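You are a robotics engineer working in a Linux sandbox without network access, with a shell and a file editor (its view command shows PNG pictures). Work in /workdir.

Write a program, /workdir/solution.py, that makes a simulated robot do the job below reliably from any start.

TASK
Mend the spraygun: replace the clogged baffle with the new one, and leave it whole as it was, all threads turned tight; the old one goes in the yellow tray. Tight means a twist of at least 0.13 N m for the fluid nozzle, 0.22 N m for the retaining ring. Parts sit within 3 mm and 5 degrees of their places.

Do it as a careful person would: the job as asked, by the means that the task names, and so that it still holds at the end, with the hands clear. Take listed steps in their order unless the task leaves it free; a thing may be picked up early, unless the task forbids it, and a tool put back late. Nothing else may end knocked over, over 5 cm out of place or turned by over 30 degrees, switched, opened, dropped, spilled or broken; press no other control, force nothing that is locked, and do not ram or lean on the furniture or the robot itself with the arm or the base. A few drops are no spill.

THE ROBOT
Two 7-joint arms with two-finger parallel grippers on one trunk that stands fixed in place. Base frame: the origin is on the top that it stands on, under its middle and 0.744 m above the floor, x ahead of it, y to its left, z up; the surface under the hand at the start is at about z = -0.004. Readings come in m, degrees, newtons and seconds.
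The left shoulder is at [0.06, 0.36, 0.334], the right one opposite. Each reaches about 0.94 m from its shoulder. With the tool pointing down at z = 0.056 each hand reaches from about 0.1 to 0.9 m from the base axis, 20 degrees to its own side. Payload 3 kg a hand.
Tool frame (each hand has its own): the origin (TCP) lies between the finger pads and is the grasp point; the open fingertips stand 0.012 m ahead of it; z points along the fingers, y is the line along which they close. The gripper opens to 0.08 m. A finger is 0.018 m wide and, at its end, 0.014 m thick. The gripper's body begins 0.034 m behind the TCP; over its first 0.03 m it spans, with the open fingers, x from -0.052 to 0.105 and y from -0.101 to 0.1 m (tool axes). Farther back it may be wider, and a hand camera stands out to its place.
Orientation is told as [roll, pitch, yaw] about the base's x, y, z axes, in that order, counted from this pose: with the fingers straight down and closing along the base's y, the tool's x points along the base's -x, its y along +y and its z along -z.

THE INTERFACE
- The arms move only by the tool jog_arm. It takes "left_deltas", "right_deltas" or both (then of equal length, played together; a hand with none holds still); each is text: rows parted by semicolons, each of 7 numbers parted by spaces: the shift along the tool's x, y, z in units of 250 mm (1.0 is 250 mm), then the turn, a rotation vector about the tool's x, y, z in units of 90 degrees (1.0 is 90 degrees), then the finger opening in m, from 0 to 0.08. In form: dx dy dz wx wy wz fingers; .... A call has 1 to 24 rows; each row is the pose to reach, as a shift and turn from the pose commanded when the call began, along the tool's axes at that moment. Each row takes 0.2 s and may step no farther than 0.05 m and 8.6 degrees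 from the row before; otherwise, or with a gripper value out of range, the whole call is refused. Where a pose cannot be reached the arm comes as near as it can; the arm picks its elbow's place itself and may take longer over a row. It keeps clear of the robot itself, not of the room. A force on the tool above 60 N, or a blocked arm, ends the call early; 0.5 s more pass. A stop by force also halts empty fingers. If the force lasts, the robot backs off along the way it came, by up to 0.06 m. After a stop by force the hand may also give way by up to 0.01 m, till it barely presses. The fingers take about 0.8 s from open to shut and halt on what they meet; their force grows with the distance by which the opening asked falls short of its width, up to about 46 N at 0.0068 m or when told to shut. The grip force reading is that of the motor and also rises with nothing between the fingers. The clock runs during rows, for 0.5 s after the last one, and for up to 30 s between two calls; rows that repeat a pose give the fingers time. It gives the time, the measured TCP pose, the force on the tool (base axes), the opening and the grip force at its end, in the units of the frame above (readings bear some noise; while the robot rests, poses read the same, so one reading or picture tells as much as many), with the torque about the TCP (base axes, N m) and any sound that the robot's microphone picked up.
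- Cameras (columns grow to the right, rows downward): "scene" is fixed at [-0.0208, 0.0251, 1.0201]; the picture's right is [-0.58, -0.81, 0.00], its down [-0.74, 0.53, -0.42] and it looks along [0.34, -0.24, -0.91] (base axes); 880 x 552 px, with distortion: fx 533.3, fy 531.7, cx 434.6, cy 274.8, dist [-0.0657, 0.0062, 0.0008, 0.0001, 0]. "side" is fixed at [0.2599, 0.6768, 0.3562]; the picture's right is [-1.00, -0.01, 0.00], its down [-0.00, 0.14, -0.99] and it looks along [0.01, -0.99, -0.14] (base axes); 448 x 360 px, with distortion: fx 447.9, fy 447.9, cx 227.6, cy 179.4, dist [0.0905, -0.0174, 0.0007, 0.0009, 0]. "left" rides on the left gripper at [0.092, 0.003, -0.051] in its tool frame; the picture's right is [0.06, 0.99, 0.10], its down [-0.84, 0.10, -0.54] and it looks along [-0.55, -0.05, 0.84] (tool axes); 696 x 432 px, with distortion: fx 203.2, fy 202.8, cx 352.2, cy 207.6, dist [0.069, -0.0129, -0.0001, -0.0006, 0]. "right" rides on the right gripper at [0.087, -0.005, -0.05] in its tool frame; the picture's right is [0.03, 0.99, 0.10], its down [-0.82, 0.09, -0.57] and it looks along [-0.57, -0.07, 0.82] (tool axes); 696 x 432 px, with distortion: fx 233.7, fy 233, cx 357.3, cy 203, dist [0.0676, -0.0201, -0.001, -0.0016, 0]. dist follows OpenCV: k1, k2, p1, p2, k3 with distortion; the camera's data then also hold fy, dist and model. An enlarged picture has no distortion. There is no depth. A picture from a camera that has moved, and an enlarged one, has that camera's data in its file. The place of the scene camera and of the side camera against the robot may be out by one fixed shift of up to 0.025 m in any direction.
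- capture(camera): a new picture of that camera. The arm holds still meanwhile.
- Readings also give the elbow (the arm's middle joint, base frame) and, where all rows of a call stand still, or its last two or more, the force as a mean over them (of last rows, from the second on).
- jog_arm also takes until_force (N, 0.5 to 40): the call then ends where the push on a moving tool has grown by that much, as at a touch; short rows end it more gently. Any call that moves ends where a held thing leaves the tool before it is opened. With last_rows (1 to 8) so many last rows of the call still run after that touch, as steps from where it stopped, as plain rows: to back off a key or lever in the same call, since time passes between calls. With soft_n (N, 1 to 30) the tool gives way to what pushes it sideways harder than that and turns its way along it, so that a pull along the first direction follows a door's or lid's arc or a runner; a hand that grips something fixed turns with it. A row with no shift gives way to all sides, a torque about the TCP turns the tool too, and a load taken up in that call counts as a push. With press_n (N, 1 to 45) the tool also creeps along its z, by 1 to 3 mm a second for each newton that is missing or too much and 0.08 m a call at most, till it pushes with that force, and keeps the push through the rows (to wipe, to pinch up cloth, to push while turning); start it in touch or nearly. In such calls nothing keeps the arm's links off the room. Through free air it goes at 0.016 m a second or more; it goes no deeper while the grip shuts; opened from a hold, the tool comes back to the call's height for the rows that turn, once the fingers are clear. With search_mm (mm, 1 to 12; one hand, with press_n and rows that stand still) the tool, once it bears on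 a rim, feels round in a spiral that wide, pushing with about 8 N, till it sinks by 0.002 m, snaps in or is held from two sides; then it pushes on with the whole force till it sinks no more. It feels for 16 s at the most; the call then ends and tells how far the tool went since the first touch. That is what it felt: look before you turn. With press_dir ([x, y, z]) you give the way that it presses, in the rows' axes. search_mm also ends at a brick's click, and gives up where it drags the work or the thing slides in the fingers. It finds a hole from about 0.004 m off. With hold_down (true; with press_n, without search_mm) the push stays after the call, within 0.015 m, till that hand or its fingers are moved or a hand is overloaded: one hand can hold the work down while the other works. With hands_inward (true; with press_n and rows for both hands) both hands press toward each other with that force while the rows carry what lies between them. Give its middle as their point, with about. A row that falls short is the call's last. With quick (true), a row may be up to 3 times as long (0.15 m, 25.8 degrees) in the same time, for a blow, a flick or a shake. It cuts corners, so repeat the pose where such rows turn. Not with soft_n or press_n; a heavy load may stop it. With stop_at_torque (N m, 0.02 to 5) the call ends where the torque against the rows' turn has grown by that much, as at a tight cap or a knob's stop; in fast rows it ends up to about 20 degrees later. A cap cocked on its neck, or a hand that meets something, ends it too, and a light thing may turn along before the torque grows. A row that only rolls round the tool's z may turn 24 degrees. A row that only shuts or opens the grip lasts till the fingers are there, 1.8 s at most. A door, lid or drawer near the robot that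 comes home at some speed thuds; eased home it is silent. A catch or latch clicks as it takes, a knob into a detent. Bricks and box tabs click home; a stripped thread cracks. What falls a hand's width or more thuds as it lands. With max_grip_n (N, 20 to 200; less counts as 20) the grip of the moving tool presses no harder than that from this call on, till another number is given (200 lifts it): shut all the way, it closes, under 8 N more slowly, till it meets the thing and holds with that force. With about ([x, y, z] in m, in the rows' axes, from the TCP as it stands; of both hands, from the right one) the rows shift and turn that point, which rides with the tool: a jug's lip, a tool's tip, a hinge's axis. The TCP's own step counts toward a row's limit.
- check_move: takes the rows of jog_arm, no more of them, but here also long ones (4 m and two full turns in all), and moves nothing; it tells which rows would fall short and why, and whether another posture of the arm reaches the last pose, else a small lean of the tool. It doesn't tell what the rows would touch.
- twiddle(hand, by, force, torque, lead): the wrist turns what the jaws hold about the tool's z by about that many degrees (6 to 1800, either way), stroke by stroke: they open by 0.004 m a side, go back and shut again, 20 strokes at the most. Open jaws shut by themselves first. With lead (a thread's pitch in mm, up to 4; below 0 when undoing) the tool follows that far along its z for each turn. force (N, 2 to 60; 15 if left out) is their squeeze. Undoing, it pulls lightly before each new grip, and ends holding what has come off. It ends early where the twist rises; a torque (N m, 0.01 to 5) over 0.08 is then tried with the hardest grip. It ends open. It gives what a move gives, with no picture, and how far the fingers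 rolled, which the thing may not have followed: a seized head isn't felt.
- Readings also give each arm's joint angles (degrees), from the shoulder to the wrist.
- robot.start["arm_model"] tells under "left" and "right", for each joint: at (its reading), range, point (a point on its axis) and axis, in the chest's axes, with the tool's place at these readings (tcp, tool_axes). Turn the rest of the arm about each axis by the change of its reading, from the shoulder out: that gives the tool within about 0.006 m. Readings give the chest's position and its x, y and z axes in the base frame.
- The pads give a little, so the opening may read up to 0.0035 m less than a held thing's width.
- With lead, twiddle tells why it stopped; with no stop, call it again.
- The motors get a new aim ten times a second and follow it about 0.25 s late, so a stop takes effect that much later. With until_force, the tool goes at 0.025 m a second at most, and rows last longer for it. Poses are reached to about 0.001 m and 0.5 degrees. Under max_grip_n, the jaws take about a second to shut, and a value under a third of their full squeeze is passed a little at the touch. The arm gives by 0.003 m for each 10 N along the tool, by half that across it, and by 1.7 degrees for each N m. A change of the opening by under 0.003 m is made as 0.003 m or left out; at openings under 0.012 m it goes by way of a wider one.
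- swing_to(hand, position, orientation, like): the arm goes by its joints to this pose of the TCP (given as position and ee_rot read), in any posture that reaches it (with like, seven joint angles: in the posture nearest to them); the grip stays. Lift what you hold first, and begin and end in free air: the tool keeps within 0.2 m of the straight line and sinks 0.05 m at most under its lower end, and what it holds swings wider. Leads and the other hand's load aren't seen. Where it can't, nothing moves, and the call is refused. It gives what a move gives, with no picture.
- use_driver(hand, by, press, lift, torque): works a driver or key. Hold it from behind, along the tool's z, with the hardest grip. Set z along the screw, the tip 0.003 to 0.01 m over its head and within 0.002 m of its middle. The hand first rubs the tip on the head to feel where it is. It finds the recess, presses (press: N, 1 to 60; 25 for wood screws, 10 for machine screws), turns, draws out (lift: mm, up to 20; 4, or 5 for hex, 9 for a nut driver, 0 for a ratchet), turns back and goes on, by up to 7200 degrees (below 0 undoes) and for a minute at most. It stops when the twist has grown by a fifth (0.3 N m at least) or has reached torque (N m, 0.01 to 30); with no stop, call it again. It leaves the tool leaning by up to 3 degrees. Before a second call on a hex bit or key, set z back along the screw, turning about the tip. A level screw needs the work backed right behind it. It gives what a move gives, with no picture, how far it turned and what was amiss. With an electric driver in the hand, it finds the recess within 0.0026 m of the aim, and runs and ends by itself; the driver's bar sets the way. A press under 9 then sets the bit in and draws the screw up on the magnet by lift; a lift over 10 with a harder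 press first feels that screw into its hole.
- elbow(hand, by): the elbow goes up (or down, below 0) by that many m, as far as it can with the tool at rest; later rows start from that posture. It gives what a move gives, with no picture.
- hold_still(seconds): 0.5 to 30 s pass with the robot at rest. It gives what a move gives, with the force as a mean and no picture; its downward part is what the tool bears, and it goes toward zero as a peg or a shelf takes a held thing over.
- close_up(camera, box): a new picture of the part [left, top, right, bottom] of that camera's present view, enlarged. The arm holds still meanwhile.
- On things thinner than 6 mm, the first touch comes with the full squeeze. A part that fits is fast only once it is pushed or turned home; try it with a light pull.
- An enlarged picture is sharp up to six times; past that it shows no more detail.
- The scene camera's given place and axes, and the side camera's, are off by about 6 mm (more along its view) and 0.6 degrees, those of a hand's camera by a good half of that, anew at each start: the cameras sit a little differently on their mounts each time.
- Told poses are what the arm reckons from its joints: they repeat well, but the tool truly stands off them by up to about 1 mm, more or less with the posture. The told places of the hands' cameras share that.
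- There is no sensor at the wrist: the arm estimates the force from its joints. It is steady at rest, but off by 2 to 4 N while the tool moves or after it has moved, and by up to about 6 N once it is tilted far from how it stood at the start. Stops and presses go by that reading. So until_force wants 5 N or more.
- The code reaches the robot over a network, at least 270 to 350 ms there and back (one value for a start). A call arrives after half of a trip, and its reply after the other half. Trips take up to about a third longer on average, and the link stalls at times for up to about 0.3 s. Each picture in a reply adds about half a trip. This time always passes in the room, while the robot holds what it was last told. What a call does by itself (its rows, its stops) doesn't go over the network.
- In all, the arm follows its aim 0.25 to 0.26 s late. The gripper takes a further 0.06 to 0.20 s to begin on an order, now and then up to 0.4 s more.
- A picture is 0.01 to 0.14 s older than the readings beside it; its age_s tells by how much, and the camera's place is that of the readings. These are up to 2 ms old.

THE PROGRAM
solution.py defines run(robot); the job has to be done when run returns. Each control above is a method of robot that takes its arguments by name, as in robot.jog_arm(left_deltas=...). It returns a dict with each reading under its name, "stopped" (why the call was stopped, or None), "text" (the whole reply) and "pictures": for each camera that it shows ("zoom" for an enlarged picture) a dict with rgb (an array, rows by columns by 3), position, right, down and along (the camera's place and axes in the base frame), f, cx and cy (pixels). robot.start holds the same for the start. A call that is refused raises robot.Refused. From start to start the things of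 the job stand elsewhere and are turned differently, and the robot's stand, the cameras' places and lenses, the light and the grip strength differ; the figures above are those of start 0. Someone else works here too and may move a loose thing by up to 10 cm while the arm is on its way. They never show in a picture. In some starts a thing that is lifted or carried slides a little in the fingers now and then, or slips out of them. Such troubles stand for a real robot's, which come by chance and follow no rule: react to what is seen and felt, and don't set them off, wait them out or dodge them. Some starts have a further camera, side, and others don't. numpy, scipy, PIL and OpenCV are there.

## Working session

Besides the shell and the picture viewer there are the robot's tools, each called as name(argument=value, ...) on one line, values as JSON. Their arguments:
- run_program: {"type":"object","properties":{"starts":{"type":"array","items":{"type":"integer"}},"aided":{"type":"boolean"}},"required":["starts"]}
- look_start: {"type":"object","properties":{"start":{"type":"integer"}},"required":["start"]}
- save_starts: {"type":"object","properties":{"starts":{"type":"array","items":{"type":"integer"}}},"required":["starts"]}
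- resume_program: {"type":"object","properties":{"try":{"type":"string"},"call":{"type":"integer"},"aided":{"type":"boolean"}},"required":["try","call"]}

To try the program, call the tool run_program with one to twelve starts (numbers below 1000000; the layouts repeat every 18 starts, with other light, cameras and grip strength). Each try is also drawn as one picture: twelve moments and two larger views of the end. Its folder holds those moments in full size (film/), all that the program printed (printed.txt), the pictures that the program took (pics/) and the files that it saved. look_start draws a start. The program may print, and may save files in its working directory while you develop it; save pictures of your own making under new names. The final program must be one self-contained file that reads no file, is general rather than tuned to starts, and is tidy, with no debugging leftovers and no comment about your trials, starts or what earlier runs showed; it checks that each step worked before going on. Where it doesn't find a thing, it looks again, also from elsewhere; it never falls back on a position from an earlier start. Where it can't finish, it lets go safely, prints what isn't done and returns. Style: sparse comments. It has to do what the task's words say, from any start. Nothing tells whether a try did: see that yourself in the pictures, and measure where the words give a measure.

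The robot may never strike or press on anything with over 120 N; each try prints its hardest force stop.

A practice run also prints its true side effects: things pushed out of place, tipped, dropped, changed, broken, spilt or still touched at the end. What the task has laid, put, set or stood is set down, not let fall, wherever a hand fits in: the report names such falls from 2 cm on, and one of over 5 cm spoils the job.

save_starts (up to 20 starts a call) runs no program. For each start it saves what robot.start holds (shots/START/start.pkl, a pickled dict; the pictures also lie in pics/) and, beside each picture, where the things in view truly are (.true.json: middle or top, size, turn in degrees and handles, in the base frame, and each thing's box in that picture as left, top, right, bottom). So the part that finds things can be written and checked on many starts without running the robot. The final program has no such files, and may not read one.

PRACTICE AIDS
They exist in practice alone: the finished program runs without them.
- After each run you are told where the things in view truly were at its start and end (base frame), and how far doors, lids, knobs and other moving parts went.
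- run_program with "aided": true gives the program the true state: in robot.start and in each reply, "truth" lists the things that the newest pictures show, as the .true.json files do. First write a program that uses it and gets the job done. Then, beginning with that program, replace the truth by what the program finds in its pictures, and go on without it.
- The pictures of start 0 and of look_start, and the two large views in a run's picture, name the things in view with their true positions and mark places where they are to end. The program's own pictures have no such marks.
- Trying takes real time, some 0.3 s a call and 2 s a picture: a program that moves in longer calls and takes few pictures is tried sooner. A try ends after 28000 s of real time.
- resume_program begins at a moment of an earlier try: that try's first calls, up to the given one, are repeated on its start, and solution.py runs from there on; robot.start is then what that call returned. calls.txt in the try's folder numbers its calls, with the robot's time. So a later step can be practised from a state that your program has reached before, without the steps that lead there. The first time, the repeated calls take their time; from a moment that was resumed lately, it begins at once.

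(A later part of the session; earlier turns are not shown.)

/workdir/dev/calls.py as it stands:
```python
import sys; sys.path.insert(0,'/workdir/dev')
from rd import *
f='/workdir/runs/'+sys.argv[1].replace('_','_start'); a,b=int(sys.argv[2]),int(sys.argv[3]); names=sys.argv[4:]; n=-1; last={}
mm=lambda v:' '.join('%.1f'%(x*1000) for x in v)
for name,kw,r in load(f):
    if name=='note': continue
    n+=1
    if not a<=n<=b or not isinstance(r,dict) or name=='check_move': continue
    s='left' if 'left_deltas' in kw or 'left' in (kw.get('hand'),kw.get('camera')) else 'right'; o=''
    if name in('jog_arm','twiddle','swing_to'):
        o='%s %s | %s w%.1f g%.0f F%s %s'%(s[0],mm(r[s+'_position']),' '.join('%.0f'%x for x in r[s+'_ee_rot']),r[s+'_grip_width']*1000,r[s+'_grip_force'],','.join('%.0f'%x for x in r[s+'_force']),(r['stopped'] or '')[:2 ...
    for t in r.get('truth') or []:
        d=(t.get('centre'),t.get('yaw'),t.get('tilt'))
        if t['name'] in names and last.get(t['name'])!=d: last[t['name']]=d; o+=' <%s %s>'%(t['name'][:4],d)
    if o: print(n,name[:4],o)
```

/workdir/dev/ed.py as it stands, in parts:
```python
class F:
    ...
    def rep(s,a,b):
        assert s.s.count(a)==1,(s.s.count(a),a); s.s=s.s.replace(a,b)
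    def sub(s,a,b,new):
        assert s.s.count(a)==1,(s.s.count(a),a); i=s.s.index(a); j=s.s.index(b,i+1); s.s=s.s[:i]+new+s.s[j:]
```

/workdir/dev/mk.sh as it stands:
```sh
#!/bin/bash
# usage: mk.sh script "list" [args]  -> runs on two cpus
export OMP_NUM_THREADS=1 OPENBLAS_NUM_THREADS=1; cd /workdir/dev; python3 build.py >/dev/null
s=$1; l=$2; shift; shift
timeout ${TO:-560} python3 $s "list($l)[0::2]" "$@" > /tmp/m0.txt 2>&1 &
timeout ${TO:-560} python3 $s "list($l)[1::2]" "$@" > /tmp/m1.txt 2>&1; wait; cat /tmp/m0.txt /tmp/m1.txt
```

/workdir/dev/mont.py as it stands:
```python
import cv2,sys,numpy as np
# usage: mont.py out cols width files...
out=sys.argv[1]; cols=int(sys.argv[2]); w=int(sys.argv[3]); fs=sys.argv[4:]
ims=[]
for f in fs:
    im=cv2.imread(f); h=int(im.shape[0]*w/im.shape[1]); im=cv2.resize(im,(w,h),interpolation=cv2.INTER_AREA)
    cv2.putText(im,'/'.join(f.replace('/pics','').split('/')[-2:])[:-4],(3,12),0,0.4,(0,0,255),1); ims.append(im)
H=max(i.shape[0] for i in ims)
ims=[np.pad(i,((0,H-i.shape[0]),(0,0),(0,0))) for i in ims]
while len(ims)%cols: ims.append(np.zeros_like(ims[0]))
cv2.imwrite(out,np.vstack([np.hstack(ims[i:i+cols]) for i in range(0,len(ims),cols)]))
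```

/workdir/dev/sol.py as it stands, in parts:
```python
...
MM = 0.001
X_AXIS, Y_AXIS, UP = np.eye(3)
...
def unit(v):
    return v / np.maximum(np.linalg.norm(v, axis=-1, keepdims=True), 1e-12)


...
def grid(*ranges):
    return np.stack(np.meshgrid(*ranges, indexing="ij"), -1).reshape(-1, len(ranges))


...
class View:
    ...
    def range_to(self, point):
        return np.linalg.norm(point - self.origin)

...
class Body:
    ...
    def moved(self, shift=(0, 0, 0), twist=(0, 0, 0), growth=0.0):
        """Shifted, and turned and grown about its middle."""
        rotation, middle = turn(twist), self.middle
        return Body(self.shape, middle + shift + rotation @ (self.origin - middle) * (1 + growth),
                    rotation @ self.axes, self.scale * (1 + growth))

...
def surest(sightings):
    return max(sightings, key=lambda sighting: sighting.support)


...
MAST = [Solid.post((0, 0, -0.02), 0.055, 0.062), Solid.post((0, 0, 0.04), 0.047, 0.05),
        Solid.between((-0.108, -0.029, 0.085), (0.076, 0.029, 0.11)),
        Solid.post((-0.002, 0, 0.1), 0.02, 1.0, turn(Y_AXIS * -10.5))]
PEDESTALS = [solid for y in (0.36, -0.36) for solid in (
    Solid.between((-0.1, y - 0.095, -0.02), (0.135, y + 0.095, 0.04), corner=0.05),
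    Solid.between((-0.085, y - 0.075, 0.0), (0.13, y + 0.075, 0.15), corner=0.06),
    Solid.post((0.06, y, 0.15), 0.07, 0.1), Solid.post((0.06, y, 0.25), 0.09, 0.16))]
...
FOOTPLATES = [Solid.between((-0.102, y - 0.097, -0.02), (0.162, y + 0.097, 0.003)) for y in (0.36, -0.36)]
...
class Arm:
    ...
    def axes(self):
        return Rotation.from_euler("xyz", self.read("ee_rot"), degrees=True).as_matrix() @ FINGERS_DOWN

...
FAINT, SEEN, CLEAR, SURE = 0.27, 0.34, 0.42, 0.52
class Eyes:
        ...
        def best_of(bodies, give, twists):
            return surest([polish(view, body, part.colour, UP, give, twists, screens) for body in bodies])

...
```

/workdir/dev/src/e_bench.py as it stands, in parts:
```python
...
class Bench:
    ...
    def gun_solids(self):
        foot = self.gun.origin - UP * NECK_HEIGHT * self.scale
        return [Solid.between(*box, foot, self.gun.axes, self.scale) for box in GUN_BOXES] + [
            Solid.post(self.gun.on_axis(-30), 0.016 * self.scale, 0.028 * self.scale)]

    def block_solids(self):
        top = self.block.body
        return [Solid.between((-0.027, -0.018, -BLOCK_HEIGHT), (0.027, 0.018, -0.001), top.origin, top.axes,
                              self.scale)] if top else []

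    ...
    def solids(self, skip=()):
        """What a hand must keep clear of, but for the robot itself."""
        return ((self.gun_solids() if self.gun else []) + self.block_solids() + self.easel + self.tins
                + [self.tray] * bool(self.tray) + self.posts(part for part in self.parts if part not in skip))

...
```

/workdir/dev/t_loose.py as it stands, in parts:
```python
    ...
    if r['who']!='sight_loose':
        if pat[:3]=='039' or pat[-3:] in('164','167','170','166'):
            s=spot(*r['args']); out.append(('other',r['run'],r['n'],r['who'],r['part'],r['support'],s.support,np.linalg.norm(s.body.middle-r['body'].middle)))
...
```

```bash
cd /workdir && grep -E "^\[(159|16[0-9]|17[0-9]|18[0-9]|19[0-9]|20[0-9]|21[0-9])\]|take_stock" runs/040_start166/debug.txt | grep -v look_in | cut -c1-140 | head -34; python3 dev/calls.py 040_166 140 175 "fluid nozzle" | grep "<flui" | cut -c1-150; python3 dev/mont.py /tmp/a.png 4 300 runs/040_start166/fit/{0159,0163}* runs/040_start172/fit/{0221,0537}*
```

```text
[62] take_stock table -10.0 gun -50.1 [12.8  2.6  0.   0.   0.   0. ] easel [(array([524.3, 107.6,  89. ]), -44)] t 37.6
[159] sight_loose nozzle sup 0.42 o [174.4 103.   -3.1] d [ -0.1 -11.5   0. ] lean 1.2 yaw 10.6 s 1.075 rng 0.15 n 75 t 1.4
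[162] reach_for fluid nozzle right 3 0.0 [174.2 103.4  21.7 135.    0. ] [107.   17.9 -27.9 140.9  20.2  24.5 -73.4] t 1.1
[163] sight_loose nozzle sup 0.42 o [173.8 102.9  -3.1] d [ -0.6 -11.5  -0. ] lean 1.6 yaw 8.8 s 1.075 rng 0.15 n 75 t 1.0
[167] shut right w 18.8 32.2 [173.7 103.4  21.6]
[169] sight_in_hand nozzle sup 0.46 o [ 4.6  0.1 16.5] d [ 4.3  0.1 -8. ] lean 0.2 yaw -52.3 s 1.075 rng 0.10 n 21 t 0.4
[171] carry InRest 167 [ 348.6 -155.     8.    45.     0.3]
[172] sight_loose baffle sup 0.79 o [ 346.  -157.2   -9.9] d [1.2 1.4 0.1] lean 1.0 yaw 9.8 s 1.075 rng 0.15 n 27 t 0.5
[173] sight_in_hand nozzle sup 0.48 o [ 5.   0.8 15.4] d [ 0.1  0.7 -0.9] lean 0.4 yaw -51.8 s 1.075 rng 0.10 n 21 t 0.4
[180] feel right TOUCH [ 0.2  0.  13. ] [-0.8 -0.3  0.7]
[182] feel right TOUCH [ 0.3  0.2 13.2] [-0.6 -0.7  0.9]
[184] feel right TOUCH [-0.3 -0.2 13. ] [-0.8 -0.7  1.1]
[186] lower InRest False off [1.5 2.4 5.8] [ 350.  -154.3    7.3   45.     0.3]
[187] ## the fluid nozzle did not go into its place; trying again
[188] sight_in_hand nozzle sup 0.49 o [ 4.2 -0.1 16.7] d [-0.8 -0.8  1.2] lean 0.1 yaw -86.7 s 1.075 rng 0.10 n 21 t 0.4
[191] carry InRest 238 [ 342.4 -160.9    7.9  225.     0.5]
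[192] sight_loose baffle sup 0.79 o [ 348.7 -155.7  -10. ] d [2.8 1.6 0. ] lean 1.1 yaw 8.8 s 1.075 rng 0.15 n 27 t 0.5
[193] sight_in_hand nozzle sup 0.46 o [ 4.7  0.4 15.8] d [-0.1  0.5 -0.3] lean -0.3 yaw -87.3 s 1.075 rng 0.10 n 21 t 0.4
[197] feel right TOUCH [ 0.1 -0.1 13.2] [-0.9 -2.   3.5]
[199] feel right TOUCH [ 0.   0.  13.3] [-1.3 -1.2  4. ]
[201] feel right TOUCH [-0.2  0.  13.2] [-0.4 -0.6  3.3]
[203] lower InRest False off [1.8 1.9 6.1] [ 345.1 -158.8    7.2  225.     0.1]
[204] ## the fluid nozzle did not go into its place; trying again
[205] sight_in_hand nozzle sup 0.47 o [ 4.6  0.2 16.8] d [-0.4 -0.2  1.3] lean -0.8 yaw -87.8 s 1.075 rng 0.10 n 21 t 0.4
[208] carry OnGun 319 [190.9 -75.8 158.4 105.   -0.1]
[209] sight_in_hand nozzle sup 0.52 o [ 4.5  0.1 16.6] d [-0.5  0.1  0.3] lean -0.2 yaw -87.1 s 1.075 rng 0.10 n 21 t 0.4
[213] feel right TOUCH [0.2 0.4 6.8] [-0.2 -0.3  1.4]
[213] lower OnGun True off [0.2 0.4 1. ] [191.  -75.8 158.2 105.    0. ]
[216] sight_on_gun nozzle sup 0.58 o [192.3 -80.6 142.1] d [ 0.  -0.   2.9] lean 0.2 yaw 157.6 s 1.075 rng 0.14 n 12 t 0.4
[219] reach_for fluid nozzle right 22 0.0 [192.2 -80.7 166.8  60.    0. ] [ 88.6 -38.9 -27.4 167.6 -22.3  50.2  21.1]
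140 swin r 379.4 -59.7 440.1 | -0 -0 88 w31.0 g0 F-0,0,0  <flui ([0.192, -0.081, 0.154], -77.0, 0)>
148 twid r 192.1 -81.2 171.7 | 0 0 -60 w17.4 g57 F0,-0,1 it has come off its th <flui ([0.192, -0.081, 0.161], -16.0, 0)>
149 jog_ r 191.9 -81.3 237.4 | 0 0 -60 w17.4 g58 F0,0,1  <flui ([0.192, -0.081, 0.226], -16.0, 0)>
152 jog_ r 176.4 79.8 237.2 | 0 0 128 w17.4 g57 F0,-1,1  <flui ([0.177, 0.08, 0.226], 172.0, 0)>
153 jog_ r 174.5 114.6 236.7 | 0 1 90 w23.2 g0 F-0,-0,2  <flui ([0.177, 0.1, 0.021], 155.0, 2)>
154 jog_ r 174.5 114.5 236.8 | 0 0 90 w0.0 g48 F-0,-0,2  <flui ([0.178, 0.099, 0.021], 155.0, 0)>
168 jog_ r 173.6 103.3 87.7 | 0 0 135 w18.8 g32 F-2,-0,-0  <flui ([0.178, 0.099, 0.087], 155.0, 0)>
171 jog_ r 349.7 -154.7 72.5 | 0 0 45 w18.8 g31 F-2,2,2  <flui ([0.346, -0.159, 0.072], 66.0, 0)>
173 clos  <flui ([0.345, -0.159, 0.072], 66.0, 0)>
174 jog_ r 350.2 -154.2 72.8 | 0 0 45 w18.8 g31 F-2,2,2  <flui ([0.346, -0.158, 0.072], 65.0, 0)>
175 jog_ r 349.6 -154.0 23.6 | 0 0 45 w18.8 g32 F-1,0,1  <flui ([0.346, -0.158, 0.022], 65.0, 0)>
```

View /tmp/a.png

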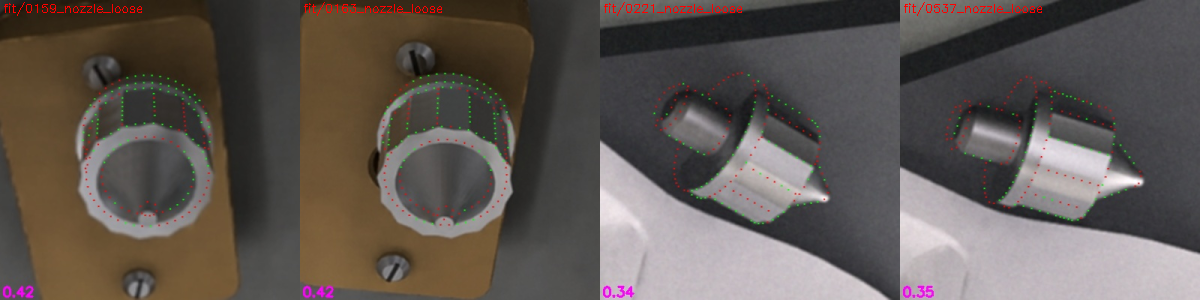

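```bash
cd /workdir/dev && python3 - <<'E'
from ed import F
with F('g') as f:
    f.sub("        axis, tips = flat.body.axes[:, 2], [0]","    def sight_on_gun",'''        axis, ray = flat.body.axes[:, 2], unit(flat.body.middle - view.origin)
        if flat.body.lean > 45:
            rolled = [flat.body.moved(side * unit(np.cross(axis, UP))) for side in (-0.0045, 0.0045)]
            flat = surest([flat, best_of(rolled, 0.3 * MM, (1, 1, 8))])
        unclear = FAINT - 0.1 < flat.support < CLEAR and view.range_to(point) < 0.3
        propped = best_of([flat.body.moved(-ray * nearer, unit(np.cross(axis, ray)) * tip) for nearer, tip in
                           (grid([0, 0.008], range(-60, 61, 20)) if unclear else [(0, 0)])], 0.003, (8, 8, 8))
        return propped if propped.support > max(flat.support + 0.07, SEEN + 0.03) else flat

''')
with F('e') as f:
    f.rep("self.gun_solids()[:1] + self.block_solids() + FOOTPLATES\n","self.gun_solids()[:1] + self.block_solids()\n")
    f.rep("self.solids([part]) + MAST + PEDESTALS + FOOTPLATES, []","self.solids([part]) + MAST + PEDESTALS, []")
E
sed -i "s/if pat\[:3\]=='039' or pat\[-3:\] in('164','167','170','166'):/if 0:/" t_loose.py
rm -f /tmp/loose_*; ./mk.sh t_loose.py "['040_start%d'%n for n in (163,172,170,166,164,167,162,165)]+['039_start%d'%n for n in (160,151,150,154)]"; python3 /tmp/t22.py | grep -v "040_172 5\|040_165"; sed -n '/def find_tins/,/def free_spots/p' src/e_bench.py
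```

```text
rest [(0.49, 0.35), (0.39, 0.11), (0.28, 0.23), (0.46, 0.32), (0.35, 0.12), (0.25, 0.24), (0.33, 0.18)]
old accepted good 56 accepted wrong 9 accepted false 8 rejected, part near 37
new accepted good 64 accepted wrong 12 accepted false 0 rejected, part near 26
propped false max [0.3  0.31 0.32 0.32 0.35]
040_163 180 nozzle 0.34 1 0 | 0.34 1 0 | 0.34 1 0
040_163 232 nozzle 0.23 9 17 | 0.24 10 17 | 0.27 3 3
040_163 289 nozzle 0.34 16 17 | 0.47 12 10 | 0.47 12 10
040_163 340 nozzle 0.34 17 20 | 0.47 10 6 | 0.47 10 6
040_163 345 nozzle 0.21 9 21 | 0.23 8 21 | 0.22 10 21
040_163 346 nozzle 0.17 8 58 | 0.17 8 58 | 0.16 8 62
040_163 370 nozzle 0.20 8 20 | 0.20 8 20 | 0.34 5 6
040_163 414 nozzle 0.26 18 73 | 0.25 19 73 | 0.27 21 69
040_163 481 nozzle 0.27 20 73 | 0.27 20 73 | 0.30 17 67
040_170 227 nozzle 0.25 4 26 | 0.24 4 26 | 0.24 7 13
040_170 289 nozzle 0.34 20 11 | 0.30 20 11 | 0.27 20 9
040_170 378 nozzle 0.33 2 1 | 0.32 1 1 | 0.34 2 0
040_170 381 nozzle 0.32 2 1 | 0.32 2 1 | 0.32 2 2
040_164 153 nozzle 0.31 2 0 | 0.31 2 0 | 0.31 3 0
039_160 225 nozzle 0.24 16 1 | 0.23 16 1 | 0.26 16 3
040_172 221 nozzle 0.34 12 1 | 0.34 12 1 | 0.33 12 1
040_172 245 nozzle 0.33 12 1 | 0.29 12 1 | 0.30 11 1
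040_172 426 nozzle 0.32 12 1 | 0.30 12 1 | 0.36 9 1
040_167 375 ir cap 0.39 1 1 | 0.33 1 1 | 0.37 9 3
    def find_tins(self, views):
        """A tin shows as a big patch of blue."""
        points = plan_grid(self.gun.origin, 0.7, 0.7, self.table + 0.09)
        plans = [smoothed(BLUE.mask(view.without(self.easel[:1] + MAST + FOOTPLATES).tones(points)), 0.045)
                 for view in views]
        self.tins = [Solid.post(self.floor(point), 0.075, 0.14)
                     for _, point in peaks(np.max(plans, axis=0), points, 0.1, 0.1)
                     if level_gap(point, self.gun.origin) > 0.35]

    def free_spots(self, views):
```

```bash
cd /workdir && ls dev dev/src && wc -l dev/src/*
```

```text
dev:
__pycache__
build.py
cal1.py
cal2.py
calls.py
checks.py
collect1.py
collect2.py
collect3.py
curve.py
debug.py
drop.py
ed.py
firm.py
gauge.py
ikfit.py
lib.py
logger.py
looks.py
mk.sh
mock.py
mont.py
pr.sh
probe.py
rd.py
replay.py
selffit.py
shapefit.py
showspot.py
slips.py
sol.py
src
src_v1
src_v2
src_v3
src_v4
src_v5
src_v6
src_v7
stuck.py
stuck.txt
t_absent.py
t_drop.py
t_feat.py
t_grasp.py
t_hand.py
t_loose.py
t_move.py
t_noz.py
t_push.py
t_rake.py
t_rake2.py
t_survey.py
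truths.pkl
tw.py
tw2.py
yaw.py

dev/src:
a_geometry.py
b_shapes.py
c_fitting.py
d_arm.py
e_bench.py
f_hands.py
g_job.py
   166 dev/src/a_geometry.py
   229 dev/src/b_shapes.py
   146 dev/src/c_fitting.py
   422 dev/src/d_arm.py
   251 dev/src/e_bench.py
   238 dev/src/f_hands.py
   836 dev/src/g_job.py
  2288 total
```

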